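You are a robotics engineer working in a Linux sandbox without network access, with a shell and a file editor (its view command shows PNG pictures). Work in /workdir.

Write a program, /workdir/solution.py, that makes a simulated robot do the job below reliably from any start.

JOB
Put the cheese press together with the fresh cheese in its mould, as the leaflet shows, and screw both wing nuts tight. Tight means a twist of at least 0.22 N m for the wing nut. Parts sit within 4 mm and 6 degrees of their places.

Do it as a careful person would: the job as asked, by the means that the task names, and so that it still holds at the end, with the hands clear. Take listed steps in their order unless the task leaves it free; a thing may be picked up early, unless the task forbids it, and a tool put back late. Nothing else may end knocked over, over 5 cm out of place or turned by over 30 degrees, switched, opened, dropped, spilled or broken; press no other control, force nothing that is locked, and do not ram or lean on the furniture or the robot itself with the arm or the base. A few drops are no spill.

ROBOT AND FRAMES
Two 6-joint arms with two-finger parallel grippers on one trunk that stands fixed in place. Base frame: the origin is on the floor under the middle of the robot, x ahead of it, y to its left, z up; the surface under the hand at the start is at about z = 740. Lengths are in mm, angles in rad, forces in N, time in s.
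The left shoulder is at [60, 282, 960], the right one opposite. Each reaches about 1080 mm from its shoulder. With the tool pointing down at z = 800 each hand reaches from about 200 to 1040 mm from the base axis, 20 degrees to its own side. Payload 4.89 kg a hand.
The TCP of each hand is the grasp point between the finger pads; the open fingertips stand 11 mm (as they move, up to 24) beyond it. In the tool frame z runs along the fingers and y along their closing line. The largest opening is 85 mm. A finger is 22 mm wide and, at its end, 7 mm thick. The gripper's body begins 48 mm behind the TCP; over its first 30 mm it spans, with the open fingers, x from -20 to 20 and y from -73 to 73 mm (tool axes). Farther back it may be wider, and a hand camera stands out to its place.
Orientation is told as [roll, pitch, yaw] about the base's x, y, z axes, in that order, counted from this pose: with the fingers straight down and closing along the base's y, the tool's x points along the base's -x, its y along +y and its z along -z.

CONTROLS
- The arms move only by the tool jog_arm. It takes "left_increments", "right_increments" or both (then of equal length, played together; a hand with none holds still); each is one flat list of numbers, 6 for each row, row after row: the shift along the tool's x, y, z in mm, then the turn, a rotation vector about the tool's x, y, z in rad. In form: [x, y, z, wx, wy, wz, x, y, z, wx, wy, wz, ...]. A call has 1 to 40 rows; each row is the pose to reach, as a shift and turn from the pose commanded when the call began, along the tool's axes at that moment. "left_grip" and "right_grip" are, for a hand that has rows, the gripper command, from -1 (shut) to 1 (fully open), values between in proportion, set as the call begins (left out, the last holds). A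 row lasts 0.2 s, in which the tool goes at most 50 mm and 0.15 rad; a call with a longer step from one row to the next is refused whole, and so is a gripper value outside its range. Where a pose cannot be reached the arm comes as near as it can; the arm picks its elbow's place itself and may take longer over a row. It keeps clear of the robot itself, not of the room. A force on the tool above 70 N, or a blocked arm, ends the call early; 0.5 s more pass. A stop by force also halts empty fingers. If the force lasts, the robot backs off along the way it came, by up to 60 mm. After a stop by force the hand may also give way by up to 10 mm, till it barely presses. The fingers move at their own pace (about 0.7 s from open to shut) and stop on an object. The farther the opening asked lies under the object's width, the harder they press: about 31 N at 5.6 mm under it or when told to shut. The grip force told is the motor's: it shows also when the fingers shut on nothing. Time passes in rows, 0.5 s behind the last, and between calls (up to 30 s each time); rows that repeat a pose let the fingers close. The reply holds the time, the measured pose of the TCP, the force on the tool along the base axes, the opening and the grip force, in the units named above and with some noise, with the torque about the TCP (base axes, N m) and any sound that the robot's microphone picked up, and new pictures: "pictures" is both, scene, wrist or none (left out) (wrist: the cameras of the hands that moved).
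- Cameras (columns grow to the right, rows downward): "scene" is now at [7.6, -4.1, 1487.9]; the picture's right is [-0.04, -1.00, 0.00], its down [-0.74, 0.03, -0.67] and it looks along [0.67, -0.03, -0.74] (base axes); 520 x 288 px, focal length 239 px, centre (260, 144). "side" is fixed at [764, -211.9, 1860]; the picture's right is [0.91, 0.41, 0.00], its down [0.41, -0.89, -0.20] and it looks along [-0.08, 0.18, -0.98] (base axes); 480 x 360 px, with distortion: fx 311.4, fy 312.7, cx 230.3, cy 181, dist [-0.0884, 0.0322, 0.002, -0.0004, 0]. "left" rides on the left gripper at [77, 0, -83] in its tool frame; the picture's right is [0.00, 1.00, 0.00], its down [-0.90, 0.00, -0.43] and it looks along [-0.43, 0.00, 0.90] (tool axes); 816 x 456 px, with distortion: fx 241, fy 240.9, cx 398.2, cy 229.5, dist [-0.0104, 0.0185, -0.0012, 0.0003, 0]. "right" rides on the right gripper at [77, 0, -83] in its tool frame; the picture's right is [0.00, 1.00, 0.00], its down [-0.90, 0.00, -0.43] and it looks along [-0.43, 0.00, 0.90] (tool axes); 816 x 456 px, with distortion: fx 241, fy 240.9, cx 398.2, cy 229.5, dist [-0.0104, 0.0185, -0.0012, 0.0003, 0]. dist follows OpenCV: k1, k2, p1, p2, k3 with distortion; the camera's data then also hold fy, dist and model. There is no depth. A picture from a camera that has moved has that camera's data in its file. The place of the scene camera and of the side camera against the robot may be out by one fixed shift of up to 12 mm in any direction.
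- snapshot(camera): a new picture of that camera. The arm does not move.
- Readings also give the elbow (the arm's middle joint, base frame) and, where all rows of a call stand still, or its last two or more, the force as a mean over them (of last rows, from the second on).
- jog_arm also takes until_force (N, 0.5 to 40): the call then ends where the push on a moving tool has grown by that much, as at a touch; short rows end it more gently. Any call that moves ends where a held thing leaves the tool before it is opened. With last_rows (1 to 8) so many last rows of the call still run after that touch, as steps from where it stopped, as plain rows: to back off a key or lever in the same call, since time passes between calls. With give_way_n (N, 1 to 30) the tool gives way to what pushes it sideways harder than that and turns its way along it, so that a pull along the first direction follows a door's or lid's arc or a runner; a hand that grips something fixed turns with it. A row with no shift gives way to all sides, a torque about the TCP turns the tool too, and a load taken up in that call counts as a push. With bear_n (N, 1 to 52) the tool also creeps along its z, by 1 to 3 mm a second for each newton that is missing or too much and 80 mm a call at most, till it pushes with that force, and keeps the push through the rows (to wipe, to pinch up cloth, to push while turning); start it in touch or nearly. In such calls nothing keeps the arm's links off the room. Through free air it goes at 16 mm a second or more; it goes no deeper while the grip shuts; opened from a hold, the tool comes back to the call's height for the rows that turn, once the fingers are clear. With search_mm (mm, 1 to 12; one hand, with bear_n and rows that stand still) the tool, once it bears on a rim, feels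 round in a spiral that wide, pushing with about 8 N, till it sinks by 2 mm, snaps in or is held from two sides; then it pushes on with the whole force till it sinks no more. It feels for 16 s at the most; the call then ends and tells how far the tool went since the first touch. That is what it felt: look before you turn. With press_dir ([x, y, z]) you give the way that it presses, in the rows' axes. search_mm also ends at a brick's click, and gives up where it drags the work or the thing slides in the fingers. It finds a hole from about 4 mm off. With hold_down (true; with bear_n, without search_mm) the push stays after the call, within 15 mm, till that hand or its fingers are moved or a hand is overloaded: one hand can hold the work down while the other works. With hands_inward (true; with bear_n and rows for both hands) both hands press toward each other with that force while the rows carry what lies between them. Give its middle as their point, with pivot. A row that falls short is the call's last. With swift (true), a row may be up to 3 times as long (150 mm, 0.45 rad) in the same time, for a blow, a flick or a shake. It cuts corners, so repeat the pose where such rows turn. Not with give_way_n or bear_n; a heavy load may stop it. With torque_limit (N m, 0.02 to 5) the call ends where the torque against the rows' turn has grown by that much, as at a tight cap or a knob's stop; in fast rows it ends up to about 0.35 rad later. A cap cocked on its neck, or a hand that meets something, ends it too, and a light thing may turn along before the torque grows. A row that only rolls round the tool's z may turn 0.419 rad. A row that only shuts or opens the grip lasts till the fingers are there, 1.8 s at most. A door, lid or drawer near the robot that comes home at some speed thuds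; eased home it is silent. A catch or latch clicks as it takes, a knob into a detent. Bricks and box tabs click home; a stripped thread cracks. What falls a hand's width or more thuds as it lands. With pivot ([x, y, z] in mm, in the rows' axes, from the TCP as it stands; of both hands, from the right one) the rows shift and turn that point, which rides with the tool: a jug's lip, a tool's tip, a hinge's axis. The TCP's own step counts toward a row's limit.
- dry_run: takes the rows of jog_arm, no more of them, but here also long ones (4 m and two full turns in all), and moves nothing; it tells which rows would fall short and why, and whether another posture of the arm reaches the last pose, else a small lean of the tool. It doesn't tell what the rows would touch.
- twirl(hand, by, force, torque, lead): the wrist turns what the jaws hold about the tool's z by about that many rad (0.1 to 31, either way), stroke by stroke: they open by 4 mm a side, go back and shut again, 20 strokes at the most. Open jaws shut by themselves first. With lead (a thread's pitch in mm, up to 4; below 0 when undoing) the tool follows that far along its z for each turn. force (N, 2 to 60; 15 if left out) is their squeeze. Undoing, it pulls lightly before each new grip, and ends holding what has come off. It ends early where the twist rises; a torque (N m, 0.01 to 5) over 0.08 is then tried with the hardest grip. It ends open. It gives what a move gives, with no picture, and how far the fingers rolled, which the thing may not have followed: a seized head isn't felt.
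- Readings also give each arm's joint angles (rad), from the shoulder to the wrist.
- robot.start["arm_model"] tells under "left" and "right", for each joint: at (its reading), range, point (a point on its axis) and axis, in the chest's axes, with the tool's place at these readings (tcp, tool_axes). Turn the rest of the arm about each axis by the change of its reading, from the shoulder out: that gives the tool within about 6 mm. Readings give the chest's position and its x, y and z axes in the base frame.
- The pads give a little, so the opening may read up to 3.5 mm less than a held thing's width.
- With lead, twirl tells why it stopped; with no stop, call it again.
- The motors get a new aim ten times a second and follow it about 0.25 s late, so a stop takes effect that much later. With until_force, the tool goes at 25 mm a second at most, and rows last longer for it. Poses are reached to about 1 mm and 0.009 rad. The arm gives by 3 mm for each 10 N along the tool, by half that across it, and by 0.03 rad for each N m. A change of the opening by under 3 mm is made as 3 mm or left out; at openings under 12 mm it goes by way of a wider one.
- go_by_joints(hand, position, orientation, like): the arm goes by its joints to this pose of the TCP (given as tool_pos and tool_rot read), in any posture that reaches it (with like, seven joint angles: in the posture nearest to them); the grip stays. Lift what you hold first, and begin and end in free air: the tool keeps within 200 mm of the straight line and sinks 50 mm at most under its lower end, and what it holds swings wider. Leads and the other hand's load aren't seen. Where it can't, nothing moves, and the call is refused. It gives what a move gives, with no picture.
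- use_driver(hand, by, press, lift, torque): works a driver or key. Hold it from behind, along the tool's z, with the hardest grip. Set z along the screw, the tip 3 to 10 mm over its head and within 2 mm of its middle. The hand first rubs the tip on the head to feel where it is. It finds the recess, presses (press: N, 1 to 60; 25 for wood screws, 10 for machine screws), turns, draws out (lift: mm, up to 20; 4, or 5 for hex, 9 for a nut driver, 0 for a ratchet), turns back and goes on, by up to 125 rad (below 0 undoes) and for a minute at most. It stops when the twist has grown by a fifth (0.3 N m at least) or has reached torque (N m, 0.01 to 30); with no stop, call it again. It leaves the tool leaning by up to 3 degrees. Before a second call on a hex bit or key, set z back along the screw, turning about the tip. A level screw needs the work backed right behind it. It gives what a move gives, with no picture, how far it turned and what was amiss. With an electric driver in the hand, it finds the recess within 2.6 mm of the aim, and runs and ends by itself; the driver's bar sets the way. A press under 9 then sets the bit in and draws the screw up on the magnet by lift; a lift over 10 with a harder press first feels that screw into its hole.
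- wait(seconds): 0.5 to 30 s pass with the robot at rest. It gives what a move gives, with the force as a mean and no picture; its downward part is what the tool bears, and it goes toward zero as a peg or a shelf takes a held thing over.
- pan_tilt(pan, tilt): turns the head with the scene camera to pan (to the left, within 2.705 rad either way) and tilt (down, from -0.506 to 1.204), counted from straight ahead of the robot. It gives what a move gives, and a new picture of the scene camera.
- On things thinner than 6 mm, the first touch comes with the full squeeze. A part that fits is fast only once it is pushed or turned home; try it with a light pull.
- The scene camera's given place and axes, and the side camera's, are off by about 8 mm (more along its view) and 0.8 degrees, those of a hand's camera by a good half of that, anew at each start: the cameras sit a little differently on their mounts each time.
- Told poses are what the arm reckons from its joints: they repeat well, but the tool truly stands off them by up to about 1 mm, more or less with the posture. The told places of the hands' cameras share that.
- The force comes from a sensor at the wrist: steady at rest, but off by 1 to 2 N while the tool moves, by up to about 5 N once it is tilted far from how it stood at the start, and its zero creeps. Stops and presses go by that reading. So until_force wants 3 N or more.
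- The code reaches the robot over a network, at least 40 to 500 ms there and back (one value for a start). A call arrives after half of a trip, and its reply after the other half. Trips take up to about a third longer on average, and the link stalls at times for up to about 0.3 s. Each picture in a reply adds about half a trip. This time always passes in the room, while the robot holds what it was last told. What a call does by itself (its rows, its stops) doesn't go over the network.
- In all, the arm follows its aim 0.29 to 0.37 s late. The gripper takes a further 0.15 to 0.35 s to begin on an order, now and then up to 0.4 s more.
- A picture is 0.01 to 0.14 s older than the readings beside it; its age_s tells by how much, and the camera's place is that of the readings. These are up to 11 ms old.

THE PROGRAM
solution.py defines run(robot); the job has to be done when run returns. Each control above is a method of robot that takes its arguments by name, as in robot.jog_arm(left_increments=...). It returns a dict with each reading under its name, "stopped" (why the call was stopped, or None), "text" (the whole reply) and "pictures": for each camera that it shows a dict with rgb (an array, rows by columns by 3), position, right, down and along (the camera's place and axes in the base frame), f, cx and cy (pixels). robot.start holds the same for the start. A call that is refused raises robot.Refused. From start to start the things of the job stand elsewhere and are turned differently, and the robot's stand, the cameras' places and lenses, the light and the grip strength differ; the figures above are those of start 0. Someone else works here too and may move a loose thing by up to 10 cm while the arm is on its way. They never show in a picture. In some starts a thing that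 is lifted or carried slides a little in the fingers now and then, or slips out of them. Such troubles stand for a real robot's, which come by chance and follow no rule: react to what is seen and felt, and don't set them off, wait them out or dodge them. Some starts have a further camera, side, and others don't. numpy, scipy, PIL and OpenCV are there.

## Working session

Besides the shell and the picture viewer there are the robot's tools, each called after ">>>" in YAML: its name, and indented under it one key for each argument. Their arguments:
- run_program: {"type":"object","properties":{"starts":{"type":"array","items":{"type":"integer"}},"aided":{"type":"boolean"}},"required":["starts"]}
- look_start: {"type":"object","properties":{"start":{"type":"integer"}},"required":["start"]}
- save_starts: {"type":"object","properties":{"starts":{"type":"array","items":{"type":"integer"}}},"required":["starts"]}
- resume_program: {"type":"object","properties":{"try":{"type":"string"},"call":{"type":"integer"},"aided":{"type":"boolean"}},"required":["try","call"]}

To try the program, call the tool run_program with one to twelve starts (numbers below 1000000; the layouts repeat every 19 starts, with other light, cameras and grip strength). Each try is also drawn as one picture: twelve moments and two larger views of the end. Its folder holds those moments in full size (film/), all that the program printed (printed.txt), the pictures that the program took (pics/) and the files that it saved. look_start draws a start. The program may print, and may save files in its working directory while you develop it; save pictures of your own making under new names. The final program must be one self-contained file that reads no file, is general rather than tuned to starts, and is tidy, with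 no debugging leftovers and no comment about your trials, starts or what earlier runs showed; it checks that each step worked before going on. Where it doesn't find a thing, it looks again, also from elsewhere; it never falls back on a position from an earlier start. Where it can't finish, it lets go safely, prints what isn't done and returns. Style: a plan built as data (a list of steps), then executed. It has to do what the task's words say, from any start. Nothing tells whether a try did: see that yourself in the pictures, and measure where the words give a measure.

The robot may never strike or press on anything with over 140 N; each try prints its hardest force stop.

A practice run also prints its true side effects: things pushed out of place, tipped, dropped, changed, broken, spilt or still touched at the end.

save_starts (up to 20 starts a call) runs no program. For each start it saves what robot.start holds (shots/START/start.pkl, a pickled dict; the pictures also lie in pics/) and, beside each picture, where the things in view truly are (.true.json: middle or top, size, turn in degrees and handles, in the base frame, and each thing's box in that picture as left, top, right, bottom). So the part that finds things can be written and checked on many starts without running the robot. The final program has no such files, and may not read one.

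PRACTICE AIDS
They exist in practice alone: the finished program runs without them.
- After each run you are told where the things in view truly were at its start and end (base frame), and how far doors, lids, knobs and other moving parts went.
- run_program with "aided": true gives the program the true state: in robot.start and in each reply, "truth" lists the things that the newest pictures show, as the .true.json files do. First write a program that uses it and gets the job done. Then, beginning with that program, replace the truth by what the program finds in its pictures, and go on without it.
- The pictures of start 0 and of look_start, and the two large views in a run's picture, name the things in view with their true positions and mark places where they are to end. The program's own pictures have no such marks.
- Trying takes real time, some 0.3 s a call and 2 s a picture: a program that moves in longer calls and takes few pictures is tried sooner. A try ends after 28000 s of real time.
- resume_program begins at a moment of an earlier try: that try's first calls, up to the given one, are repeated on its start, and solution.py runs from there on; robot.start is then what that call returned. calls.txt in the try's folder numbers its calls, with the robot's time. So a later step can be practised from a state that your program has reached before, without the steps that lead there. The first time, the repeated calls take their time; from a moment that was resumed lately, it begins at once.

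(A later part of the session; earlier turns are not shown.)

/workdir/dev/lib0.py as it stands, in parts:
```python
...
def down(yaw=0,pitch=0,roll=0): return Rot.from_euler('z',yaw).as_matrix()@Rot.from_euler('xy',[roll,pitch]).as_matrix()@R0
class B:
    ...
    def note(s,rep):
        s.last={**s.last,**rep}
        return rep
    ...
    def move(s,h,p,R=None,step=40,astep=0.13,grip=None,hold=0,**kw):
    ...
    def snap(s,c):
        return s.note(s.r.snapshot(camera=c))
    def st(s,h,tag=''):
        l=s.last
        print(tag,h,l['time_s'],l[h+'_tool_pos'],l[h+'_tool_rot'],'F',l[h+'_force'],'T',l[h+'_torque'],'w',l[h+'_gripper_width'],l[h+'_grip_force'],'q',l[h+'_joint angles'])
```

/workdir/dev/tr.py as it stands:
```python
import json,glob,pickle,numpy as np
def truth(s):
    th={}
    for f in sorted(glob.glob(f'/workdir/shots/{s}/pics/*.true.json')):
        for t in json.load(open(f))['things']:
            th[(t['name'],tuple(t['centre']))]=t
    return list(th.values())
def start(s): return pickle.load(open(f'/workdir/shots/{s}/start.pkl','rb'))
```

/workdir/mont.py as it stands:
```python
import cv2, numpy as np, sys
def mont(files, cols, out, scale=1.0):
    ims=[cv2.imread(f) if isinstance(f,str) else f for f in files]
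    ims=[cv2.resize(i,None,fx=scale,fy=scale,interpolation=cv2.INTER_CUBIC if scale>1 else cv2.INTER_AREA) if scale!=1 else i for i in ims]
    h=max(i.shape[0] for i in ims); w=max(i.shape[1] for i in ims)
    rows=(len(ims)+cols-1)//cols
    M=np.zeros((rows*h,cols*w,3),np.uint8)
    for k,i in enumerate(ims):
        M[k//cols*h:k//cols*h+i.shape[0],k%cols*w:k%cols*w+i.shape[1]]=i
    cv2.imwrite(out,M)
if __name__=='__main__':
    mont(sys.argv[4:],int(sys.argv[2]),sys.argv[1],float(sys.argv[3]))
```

View /workdir/v/a.png

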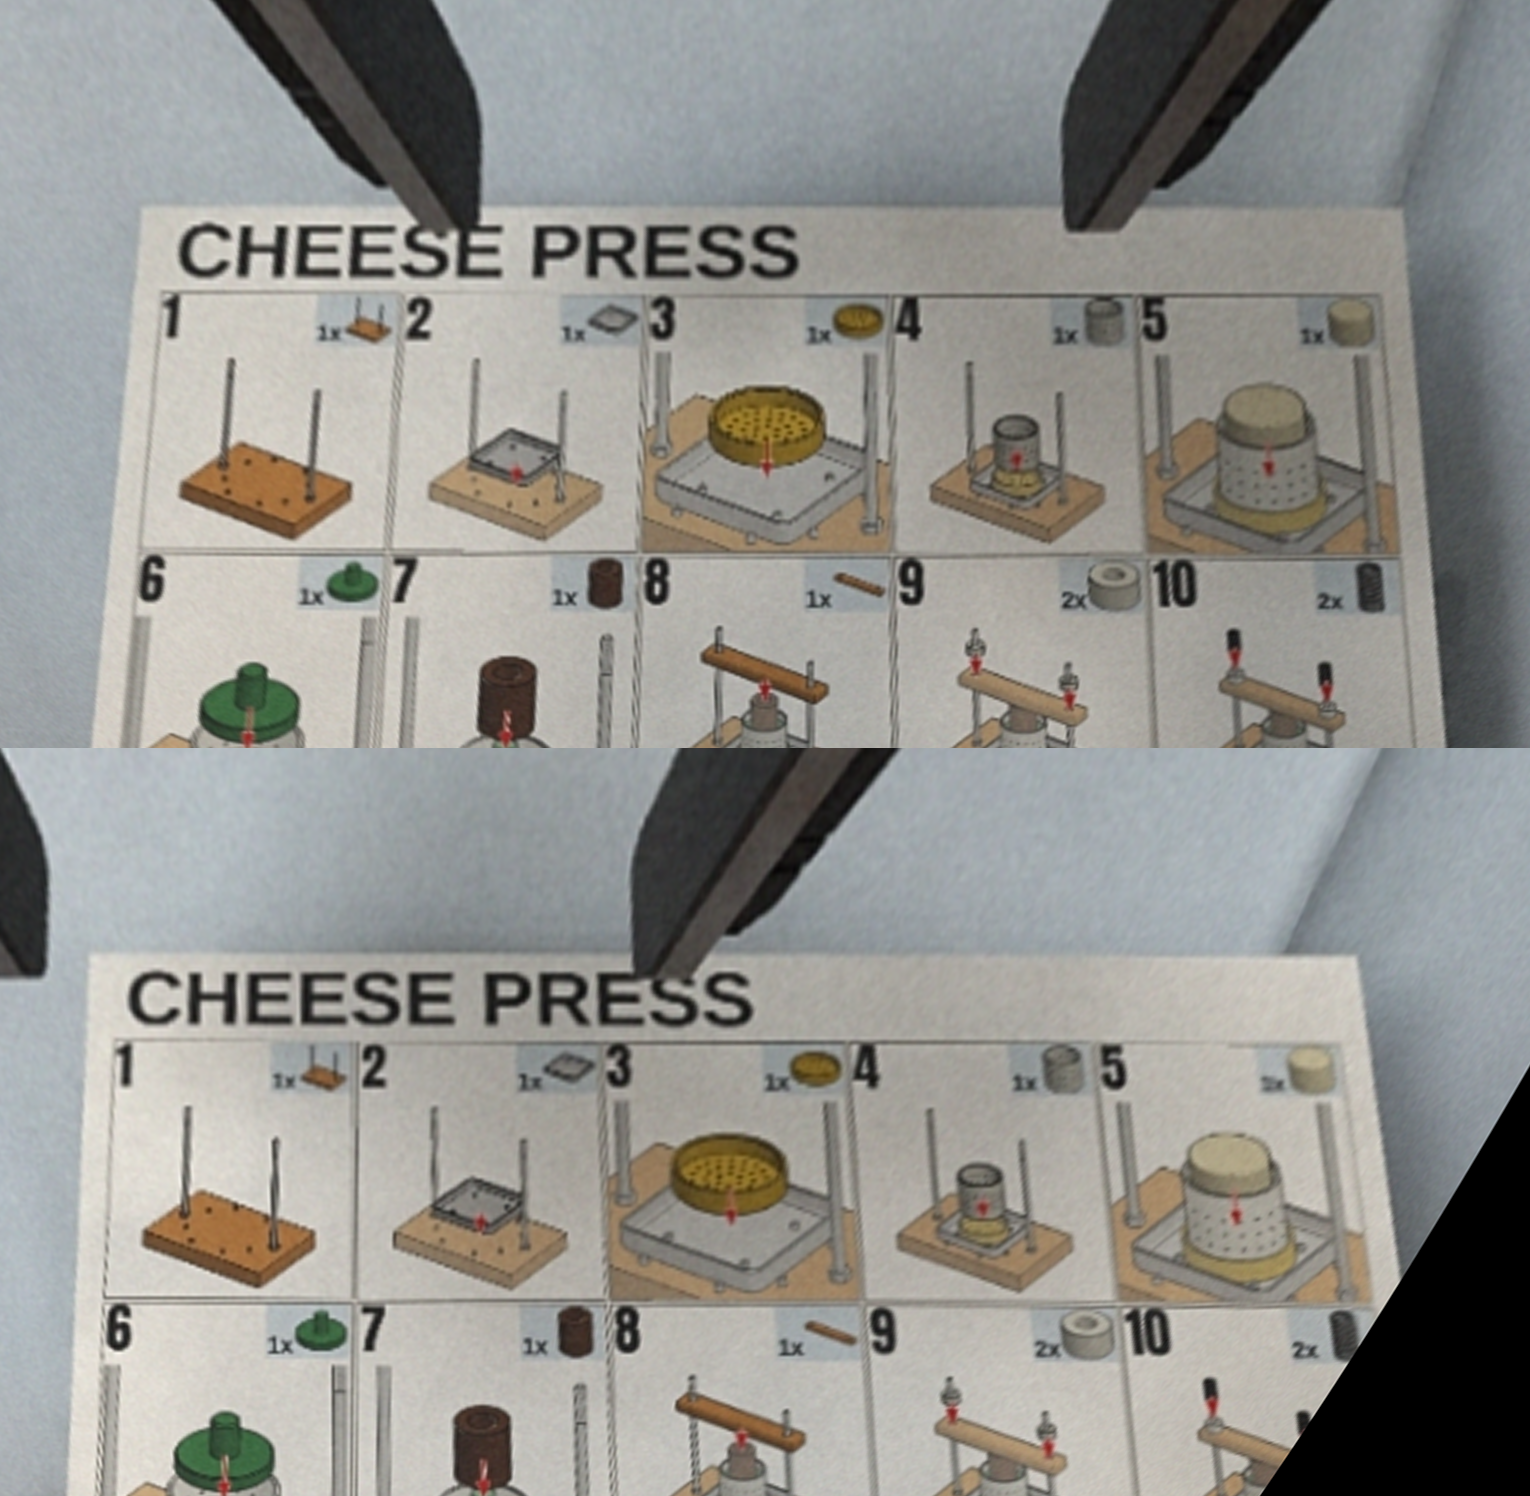

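View /workdir/v/b.png

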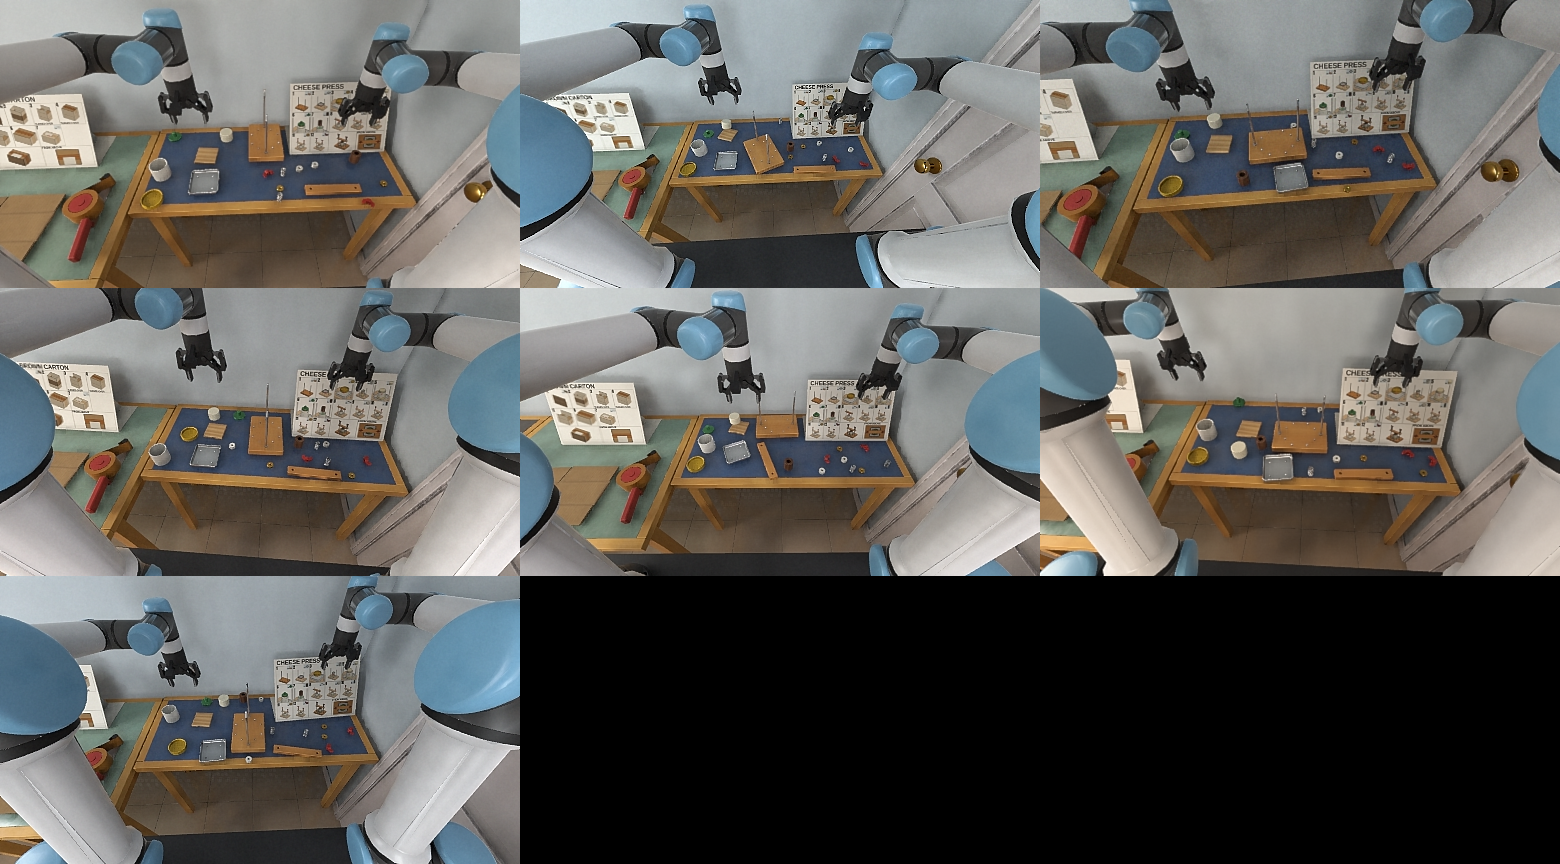

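```bash
cd /workdir; mv mont.py dev/; rm v/*; echo $PYTHONPATH; python3 dev/plot.py
```

```text
0 16 [('fresh cheese', 18, [736.0, 800.0])] [([656.0, 26.0, 858.0], -92.0)] set()
1 16 [] [([565.0, -25.0, 858.0], 93.0)] set()
2 16 [('fresh cheese', 18, [736.0, 800.0])] [([739.0, -9.0, 858.0], 1.0)] set()
3 16 [] [([651.0, 33.0, 858.0], -84.0)] set()
4 16 [] [([732.0, 44.0, 858.0], -44.0)] set()
5 16 [('fresh cheese', 0, [750.0, 792.0])] [([755.0, -35.0, 858.0], 91.0)] set()
6 16 [] [([700.0, -15.0, 858.0], -90.0)] set()
7 16 [] [([715.0, -174.0, 858.0], 164.0)] set()
8 16 [] [([738.0, -36.0, 858.0], 94.0)] set()
9 16 [('fresh cheese', 0, [750.0, 792.0])] [([762.0, -109.0, 858.0], -141.0)] set()
10 16 [] [([594.0, -82.0, 858.0], 170.0)] set()
11 16 [] [([792.0, -2.0, 858.0], -73.0)] set()
12 16 [] [([761.0, -50.0, 858.0], 180.0)] set()
13 16 [('fresh cheese', 18, [736.0, 800.0])] [([586.0, 59.0, 858.0], 22.0)] set()
14 16 [] [([658.0, 27.0, 858.0], -87.0)] set()
15 16 [] [([678.0, 16.0, 858.0], -178.0)] set()
16 16 [('fresh cheese', 0, [750.0, 792.0])] [([770.0, 6.0, 858.0], -88.0)] set()
17 16 [] [([650.0, 35.0, 858.0], -90.0)] set()
18 16 [] [([597.0, 25.0, 858.0], -1.0)] set()
{'cheese press base': {(220.0, 150.0, 237.0)}, 'whey tray': {(111.0, 111.0, 20.0)}, 'mould strainer': {(77.0, 77.0, 18.0)}, 'cheese mould': {(68.0, 68.0, 64.0)}, 'fresh cheese': {(57.0, 57.0, 42.0)}, 'press follower': {(60.0, 60.0, 34.0)}, 'pusher block': {(40.0, 40.0, 46.0)}, 'press bar': {(210.0, 36.0, 18.0)}, 'spring spacer': {(26.0, 26.0, 14.0)}, 'press spring': {(19.0, 19.0, 38.0)}, 'brass collar': {(26.0, 26.0, 8.0)}, 'wing nut': {(43.0, 19.0, 24.0)}}
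```

View /workdir/v/a.png

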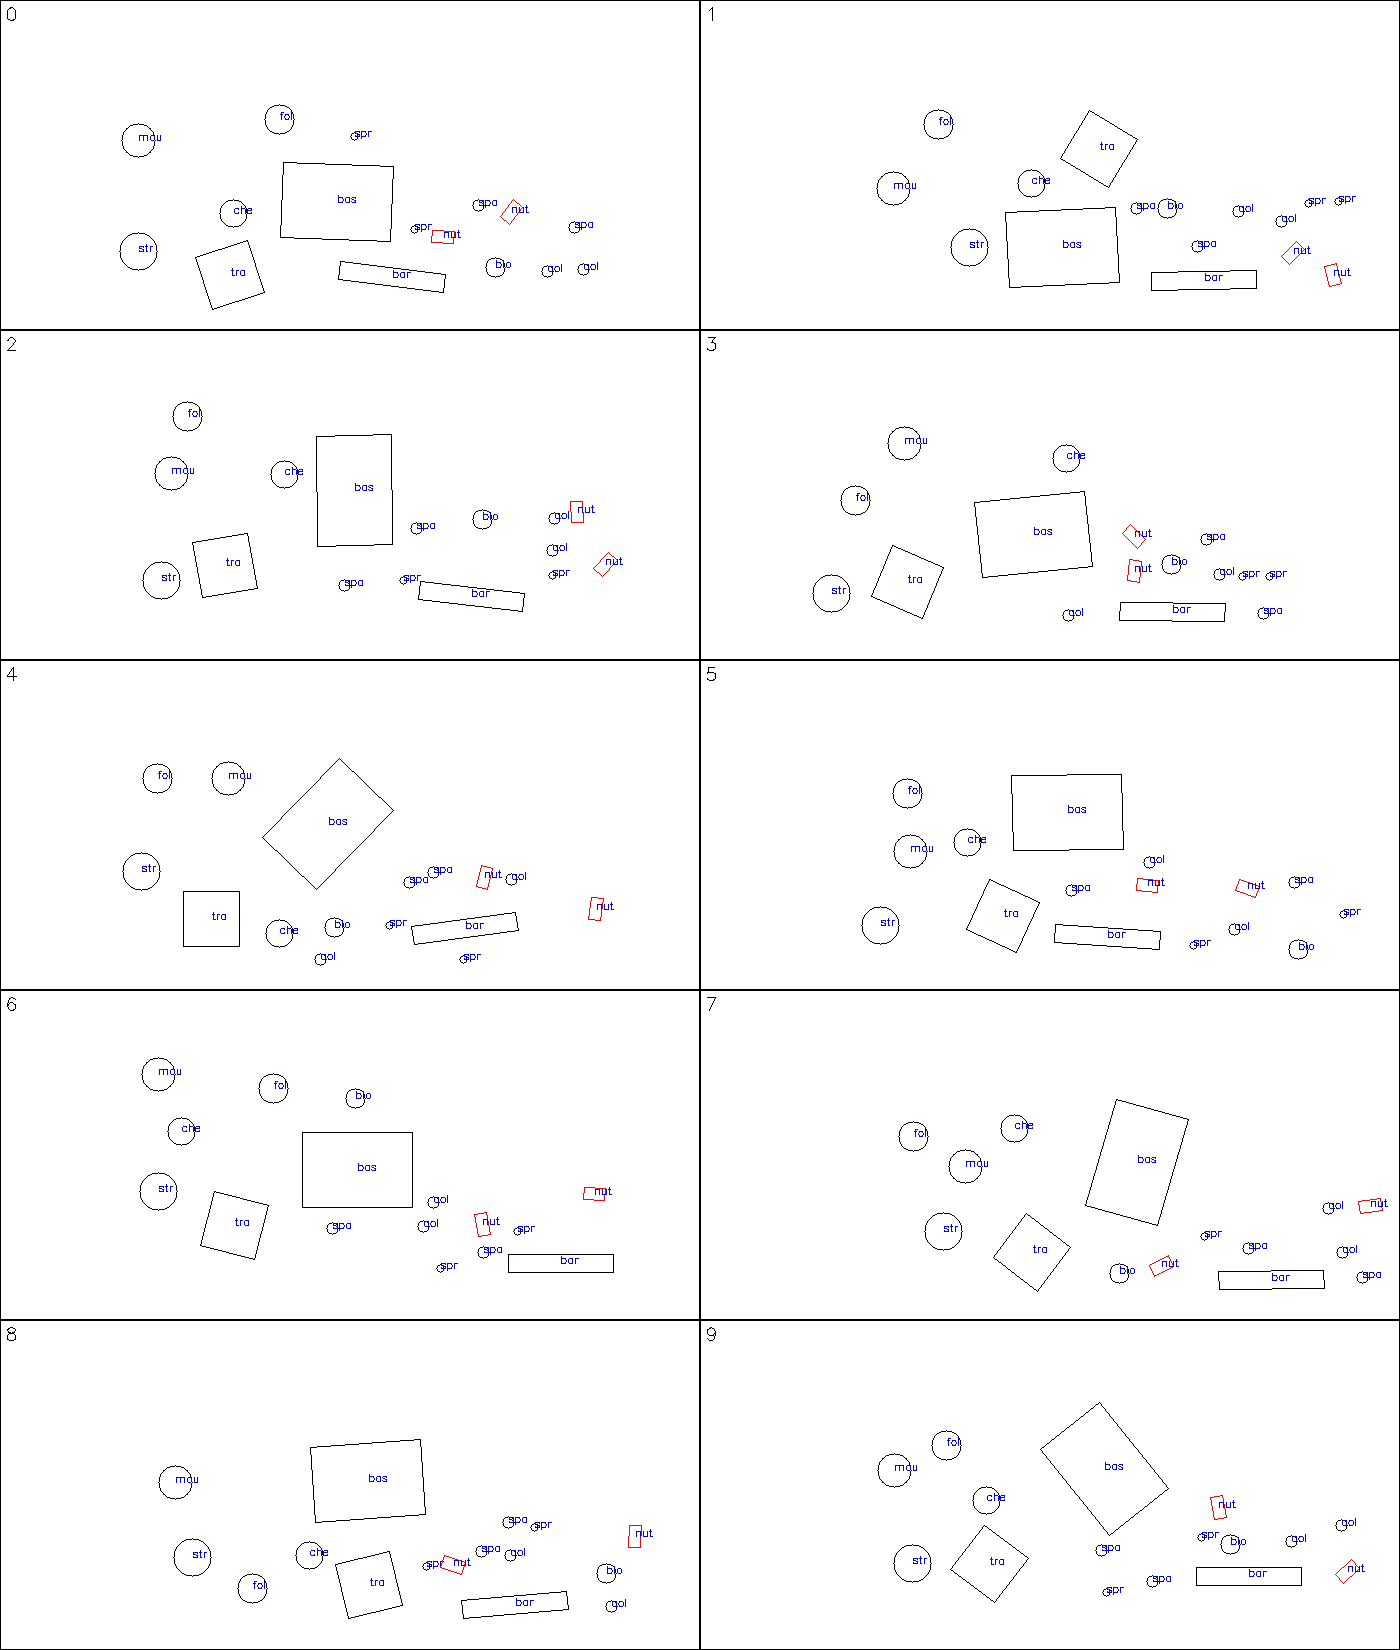

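View /workdir/v/b.png

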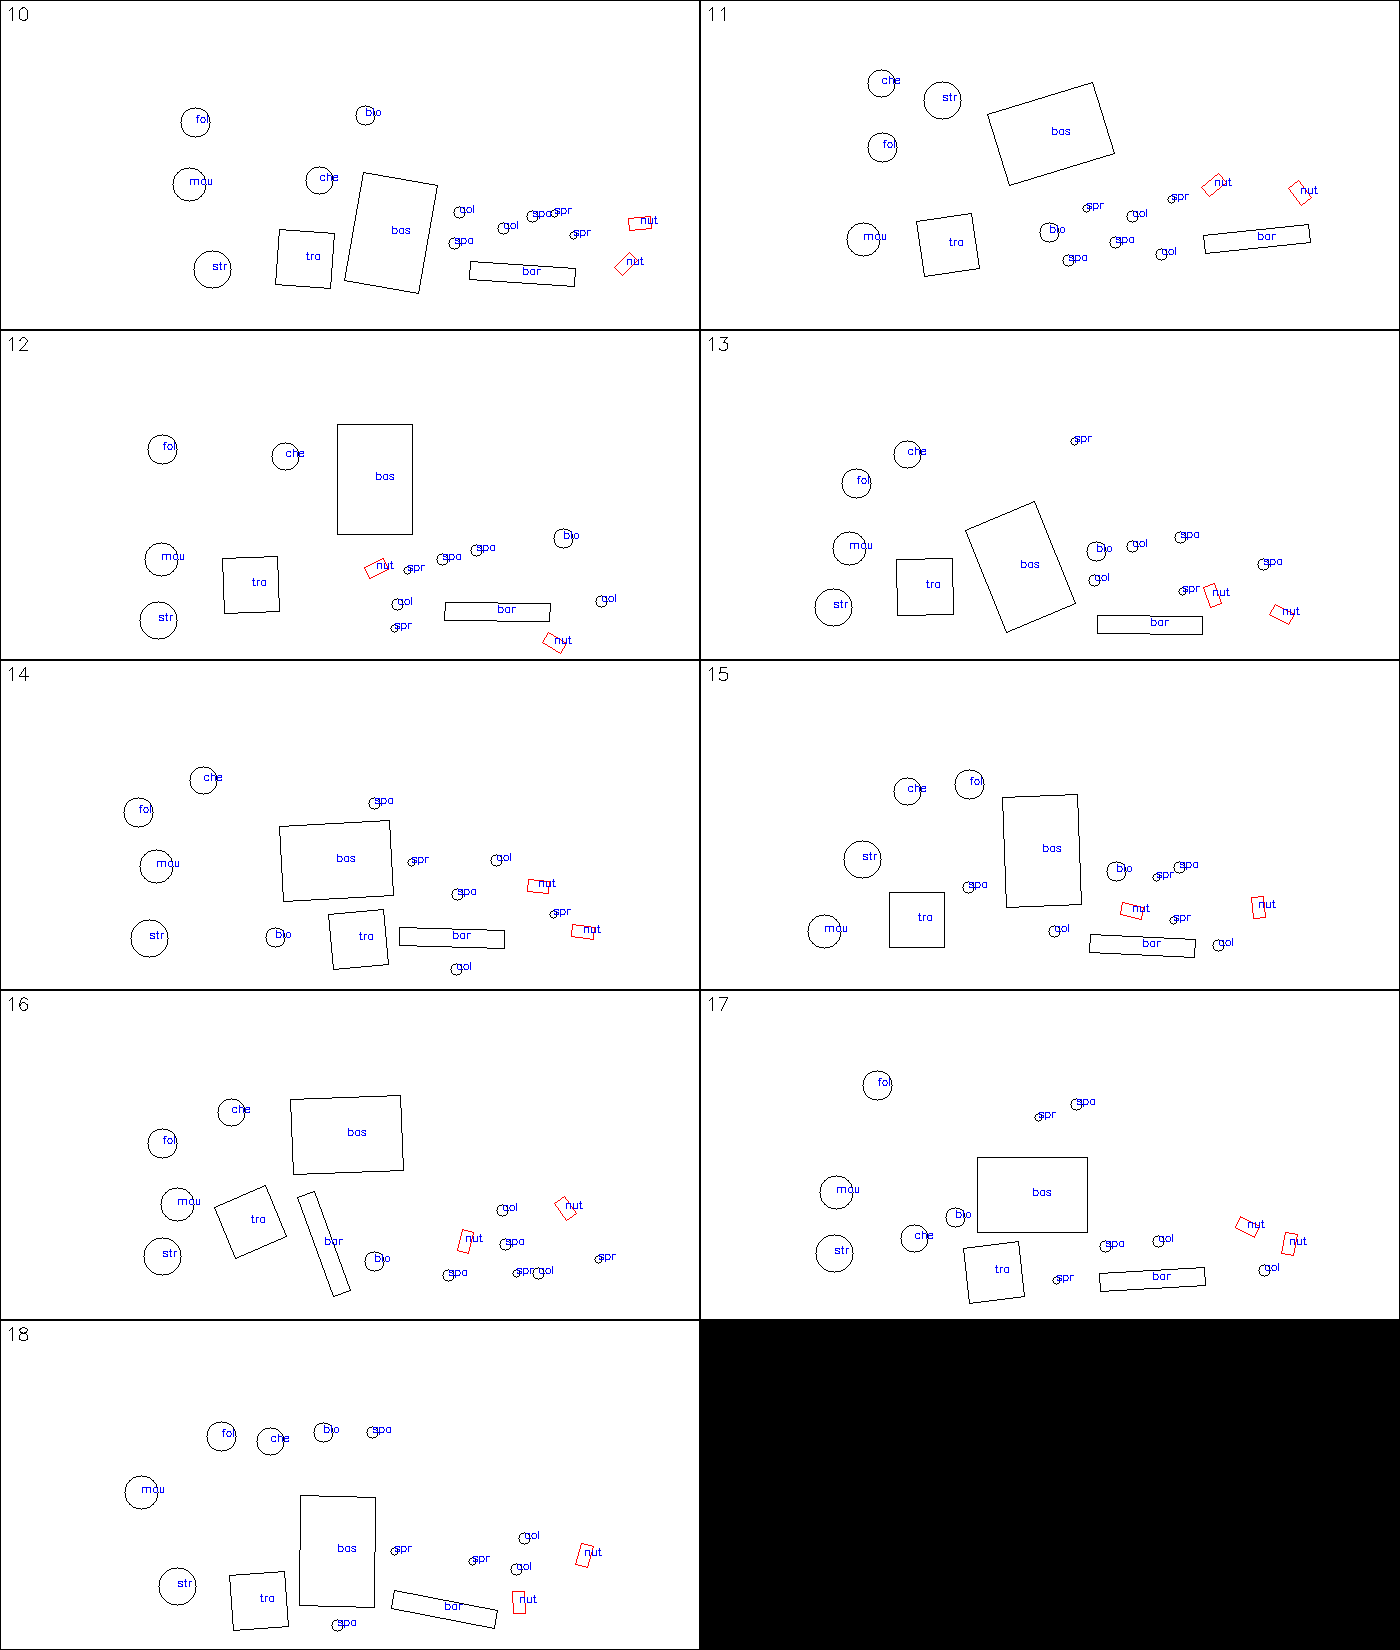

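```bash
cd /workdir
cat > dev/e2.py <<'E'
def run(robot):
    b=B(robot)
    out=[]
    def shot(h,tag):
        r=b.snap(h); p=r['pictures'][h]
        out.append(dict(tag=tag,hand=h,pic=p,pos=b.last[h+'_tool_pos'],rot=b.last[h+'_tool_rot'],q=b.last[h+'_joint angles']))
    T=math.radians(25.3)
    b.move('right',[560,-260,1080],down(0),grip=1)
    for p,yaw,t in [([560,-260,1050],0,T),([560,-260,1050],.8,T),([560,-260,1050],1.57,T),([560,-260,1050],2.4,0),([560,-260,1050],-.8,0),([560,-260,1050],-1.57,T),([560,-260,1050],-2.4,0),([560,-260,900],0,0)]:
        b.move('right',p,down(yaw,t),hold=2) if abs(yaw+.8)>.01 else (b.move('right',p,down(0.8)),b.move('right',p,down(yaw,t),hold=2))
        b.st('right'); shot('right','cal')
    for name,p in [('nut',(586,-186)),('nut2',(636,-323)),('spacer',(649,-256)),('block',(526,-291)),('collar',(518,-394))]:
        for yaw in (0,1.57) if name!='collar' else (0.3,):
            b.move('right',[p[0]+25*math.cos(yaw),p[1]+25*math.sin(yaw),810],down(yaw),hold=2); shot('right',name)
    b.move('right',[560,-260,1030],down(0))
    for yaw in (0,0.8,1.57):
        b.move('right',[653,-54,1015],down(yaw),hold=2); shot('right','rod')
    b.move('right',[560,-260,1030],down(0))
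    for p,yaw,t in [([600,280,1050],0,T),([600,280,1050],.8,T),([600,280,1050],1.57,0),([600,280,1050],0.,0),([600,280,1050],-.8,T),([600,280,1050],-1.57,T),([600,280,1050],-2.4,0),([600,280,900],0,0)]:
        b.move('left',p,down(yaw,t),hold=2); b.st('left'); shot('left','cal')
    for name,p,z in [('tray',(510,240),840),('strainer',(557,424),830),('mould',(779,424),860),('cheese',(634,234),850),('follower',(821,200),850)]:
        for yaw in (0,-1.2):
            b.move('left',[p[0]+25*math.cos(yaw),p[1]+25*math.sin(yaw),z],down(yaw),hold=2); shot('left',name)
    b.move('left',[800,220,1020],down(0))
    for yaw in (0,-.8):
        b.move('left',[680,26,1020],down(yaw),hold=2); shot('left','base')
    b.move('left',[600,250,1050],down(-1.57))
    b.move('left',[570,-20,1090],down(-1.57,-1.0),hold=2); b.st('left'); shot('left','hand')
    b.move('right',[560,-260,1030],down(-1.57),hold=2); shot('left','hand'); b.st('right')
    b.note(robot.pan_tilt(pan=-1.1,tilt=.6))
    pickle.dump(out,open('survey0.pkl','wb'))
E
cat dev/lib0.py dev/e2.py > solution.py
```

```text
(no output)
```

>>> run_program:
  starts: [0]
  aided: true

```text
start 0: the program ran to its end; ended at 162 s after 91 calls; force stops 0; side effects: none; picture: runs/005_start0/film.png
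truly, at the start (base frame, mm): cheese press base middle [656.0, 26.0, 858.0], turned -92.0 degrees; whey tray middle [510.0, 240.0, 750.0], turned 108.0 degrees; mould strainer middle [557.0, 424.0, 749.0], turned 1.0 degrees; cheese mould middle [779.0, 424.0, 772.0], turned -50.0 degrees; fresh cheese middle [634.0, 234.0, 768.0], turned 109.0 degrees; press follower middle [821.0, 142.0, 757.0], turned -160.0 degrees; pusher block middle [526.0, -291.0, 763.0], turned -12.0 degrees; press bar middle [506.0, -84.0, 749.0], turned 83.0 degrees; spring spacer middle [649.0, -256.0, 747.0], turned -176.0 degrees; press spring middle [602.0, -129.0, 759.0], turned -169.0 degrees; brass collar middle [518.0, -394.0, 744.0], turned -38.0 degrees; spring spacer middle [605.0, -449.0, 747.0], turned 38.0 degrees; press spring middle [787.0, -9.0, 759.0], turned 156.0 degrees; brass collar middle [522.0, -466.0, 744.0], turned -50.0 degrees; wing nut middle [586.0, -186.0, 749.0], turned 87.0 degrees; wing nut middle [636.0, -323.0, 749.0], turned -37.0 degrees
truly, at the end (base frame, mm): cheese press base middle [656.0, 26.0, 858.0], turned -92.0 degrees; whey tray middle [510.0, 240.0, 750.0], turned 108.0 degrees; mould strainer middle [557.0, 424.0, 749.0], turned 1.0 degrees; cheese mould middle [779.0, 424.0, 772.0], turned -50.0 degrees; fresh cheese middle [634.0, 234.0, 768.0], turned 109.0 degrees; press follower middle [821.0, 142.0, 757.0], turned -160.0 degrees; pusher block middle [526.0, -291.0, 763.0], turned -12.0 degrees; press bar middle [506.0, -84.0, 749.0], turned 83.0 degrees; spring spacer middle [649.0, -256.0, 747.0], turned -176.0 degrees; press spring middle [602.0, -129.0, 759.0], turned -169.0 degrees; brass collar middle [518.0, -394.0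, 744.0], turned -38.0 degrees; spring spacer middle [605.0, -449.0, 747.0], turned 38.0 degrees; press spring middle [787.0, -9.0, 759.0], turned 156.0 degrees; brass collar middle [522.0, -466.0, 744.0], turned -50.0 degrees; wing nut middle [586.0, -186.0, 749.0], turned 87.0 degrees; wing nut middle [636.0, -323.0, 749.0], turned -37.0 degrees
.002, 0.443, 1.569] F [-1.8, -0.7, 0.7] T [0.09, -0.19, 0.05] w 85.2 0.1 q [0.246, 0.168, 0.0, 1.658, 1.709, 1.998, -1.297]
 right 12.1 [560.3, -259.5, 1049.6] [0.0, 0.003, 2.403] F [0.1, -0.7, -0.2] T [0.11, 0.0, 0.02] w 85.2 0.1 q [0.054, 0.063, 0.0, 1.745, 1.812, 1.574, -2.349]
 right 19.7 [559.4, -260.0, 1050.2] [0.002, 0.002, -0.798] F [0.3, -0.5, -0.5] T [0.07, 0.04, 0.0] w 85.2 0.1 q [0.051, 0.061, 0.0, 1.747, 1.808, 1.569, 0.848]
 right 22.7 [560.3, -260.3, 1050.1] [-0.004, 0.443, -1.568] F [1.6, -1.5, -0.5] T [0.27, 0.21, 0.12] w 85.2 0.1 q [-0.159, 0.023, 0.0, 1.827, 1.77, 1.134, 1.391]
 right 25.8 [560.3, -259.4, 1049.8] [0.005, 0.0, -2.403] F [0.1, -0.4, 0.1] T [0.05, 0.01, 0.01] w 85.2 0.0 q [0.056, 0.063, 0.0, 1.747, 1.812, 1.574, 2.457]
 right 31.1 [559.3, -259.4, 900.3] [-0.002, -0.002, -0.003] F [0.3, -0.8, 0.0] T [0.12, 0.05, 0.02] w 85.2 0.0 q [0.054, 0.216, 0.0, 1.99, 2.208, 1.573, 0.058]
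 left 82.9 [600.2, 279.9, 1050.5] [0.002, 0.441, 0.0] F [1.7, -0.7, -0.9] T [0.1, 0.29, -0.05] w 85.2 0.1 q [0.01, 0.398, 0.0, 1.274, 1.23, 1.569, 0.01]
 left 85.8 [599.7, 280.6, 1050.1] [-0.002, 0.44, 0.797] F [0.8, -1.0, -0.6] T [0.1, 0.14, -0.06] w 85.2 0.0 q [-0.113, 0.284, 0.0, 1.452, 1.389, 1.297, 0.635]
 left 88.8 [600.6, 279.3, 1049.4] [0.002, 0.002, 1.573] F [0.6, -0.1, 0.2] T [-0.01, 0.11, -0.01] w 85.2 0.1 q [0.01, 0.143, 0.0, 1.656, 1.798, 1.569, 1.583]
 left 93.0 [599.7, 280.0, 1049.9] [0.0, 0.002, -0.001] F [1.0, -0.9, 0.4] T [0.11, 0.16, 0.02] w 85.2 0.1 q [0.01, 0.141, 0.0, 1.656, 1.796, 1.571, 0.01]
 left 96.0 [599.9, 279.9, 1050.3] [0.001, 0.443, -0.799] F [1.5, -0.6, 0.0] T [0.08, 0.19, 0.05] w 85.2 0.0 q [0.129, 0.367, 0.0, 1.339, 1.351, 1.841, -0.621]
 left 98.8 [599.7, 280.2, 1049.7] [-0.002, 0.438, -1.573] F [0.3, -0.3, 0.6] T [-0.01, 0.02, 0.02] w 85.2 0.1 q [0.194, 0.23, 0.0, 1.588, 1.728, 2.0, -1.36]
 left 102.0 [599.8, 280.4, 1050.1] [0.005, 0.002, -2.398] F [-0.1, -0.5, 0.8] T [0.06, 0.01, 0.0] w 85.2 0.0 q [0.009, 0.138, 0.0, 1.663, 1.806, 1.569, -2.389]
 left 107.4 [600.4, 280.3, 899.8] [0.002, 0.003, 0.005] F [0.2, -0.4, 0.3] T [0.06, 0.02, 0.01] w 85.2 0.1 q [0.01, 0.291, 0.0, 1.892, 2.18, 1.573, 0.016]
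 left 155.6 [571.3, -20.1, 1089.7] [-0.018, -0.995, -1.555] F [0.5, 0.4, 0.1] T [-0.04, 0.08, -0.05] w 85.2 0.1 q [0.194, 0.244, 0.0, 1.799, 2.328, 0.604, -1.22]
 right 159.8 [560.0, -260.0, 1029.4] [0.0, -0.002, -1.572] F [0.2, -0.5, -0.2] T [0.07, 0.04, 0.02] w 85.2 0.0 q [0.052, 0.075, 0.0, 1.785, 1.862, 1.573, 1.625]
```

```bash
cd /workdir; ls runs/005_start0/ ; cat > dev/v1.py <<'E'
import pickle,cv2,numpy as np
from mont import mont
S=pickle.load(open('runs/005_start0/survey0.pkl','rb'))
for i,s in enumerate(S): print(i,s['tag'],end='; ')
def crop(i,s=2.6): return cv2.resize(S[i]['pic']['rgb'][70:310,290:510,::-1],None,fx=s,fy=s,interpolation=cv2.INTER_CUBIC)
mont([crop(i,2.2) for i in (8,9,10,11,12,14,16,17,18)],3,'v/a.png')
E
python3 dev/v1.py
```

```text
calls.txt
film
film.png
pics
printed.txt
solution.py
survey0.pkl
0 cal; 1 cal; 2 cal; 3 cal; 4 cal; 5 cal; 6 cal; 7 cal; 8 nut; 9 nut; 10 nut2; 11 nut2; 12 spacer; 13 spacer; 14 block; 15 block; 16 collar; 17 rod; 18 rod; 19 rod; 20 cal; 21 cal; 22 cal; 23 cal; 24 cal; 25 cal; 26 cal; 27 cal; 28 tray; 29 tray; 30 strainer; 31 strainer; 32 mould; 33 mould; 34 cheese; 35 cheese; 36 follower; 37 follower; 38 base; 39 base; 40 hand; 41 hand; 
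```

View /workdir/v/a.png

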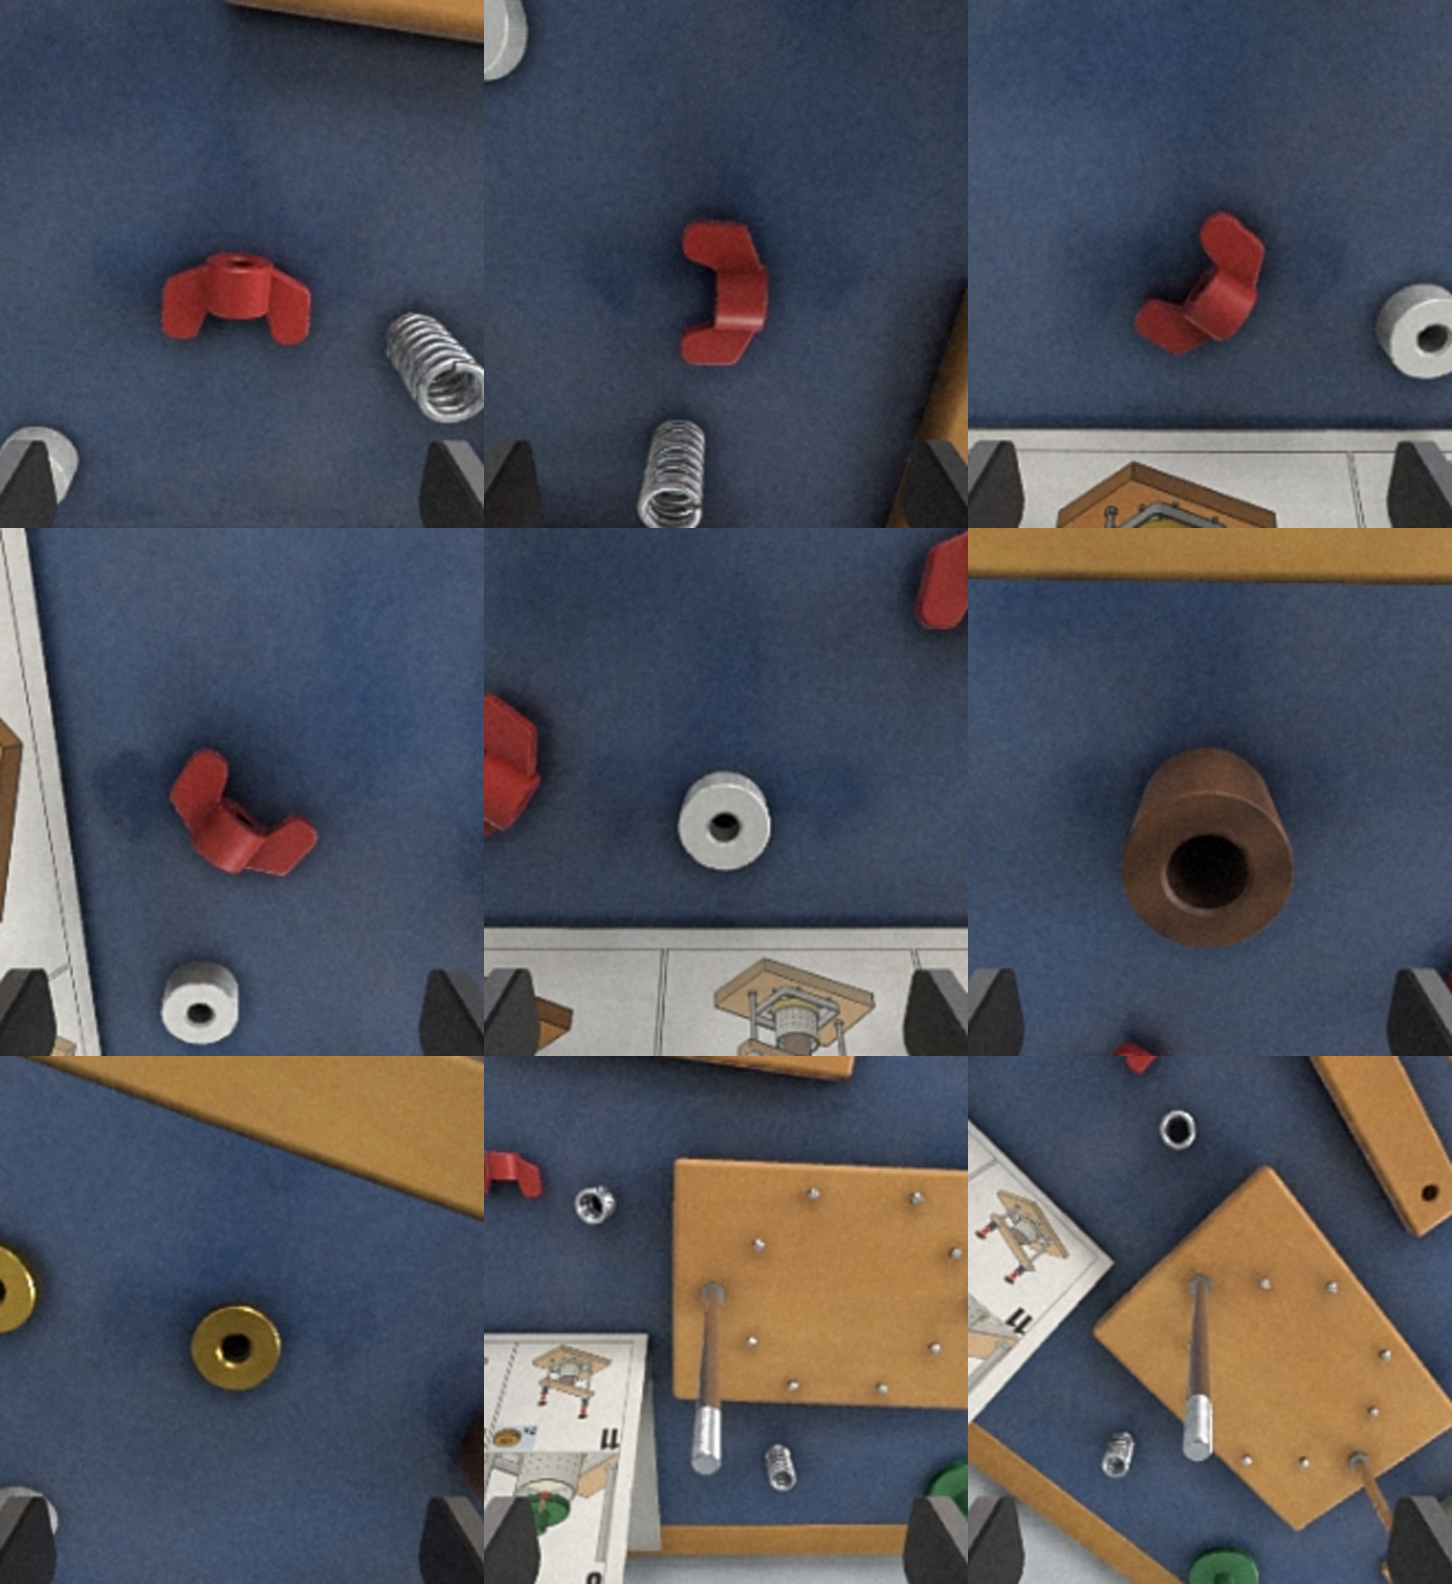

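```bash
cd /workdir; cat > dev/v1.py <<'E'
import pickle,cv2,numpy as np,glob
from mont import mont
S=pickle.load(open('runs/005_start0/survey0.pkl','rb'))
def crop(i,s=2.6): return cv2.resize(S[i]['pic']['rgb'][40:300,270:530,::-1],None,fx=s,fy=s,interpolation=cv2.INTER_CUBIC)
mont([crop(i,1.9) for i in (28,30,32,34,35,36)],3,'v/a.png')
f=sorted(glob.glob('runs/005_start0/pics/*scene.png'))[-1]
mont([S[40]['pic']['rgb'][::-1,::-1,::-1],S[41]['pic']['rgb'][::-1,::-1,::-1],cv2.resize(cv2.imread(f),None,fx=1.5,fy=1.5),S[2]['pic']['rgb'][:,:,::-1]],2,'v/b.png')
E
python3 dev/v1.py
```

```text
(no output)
```

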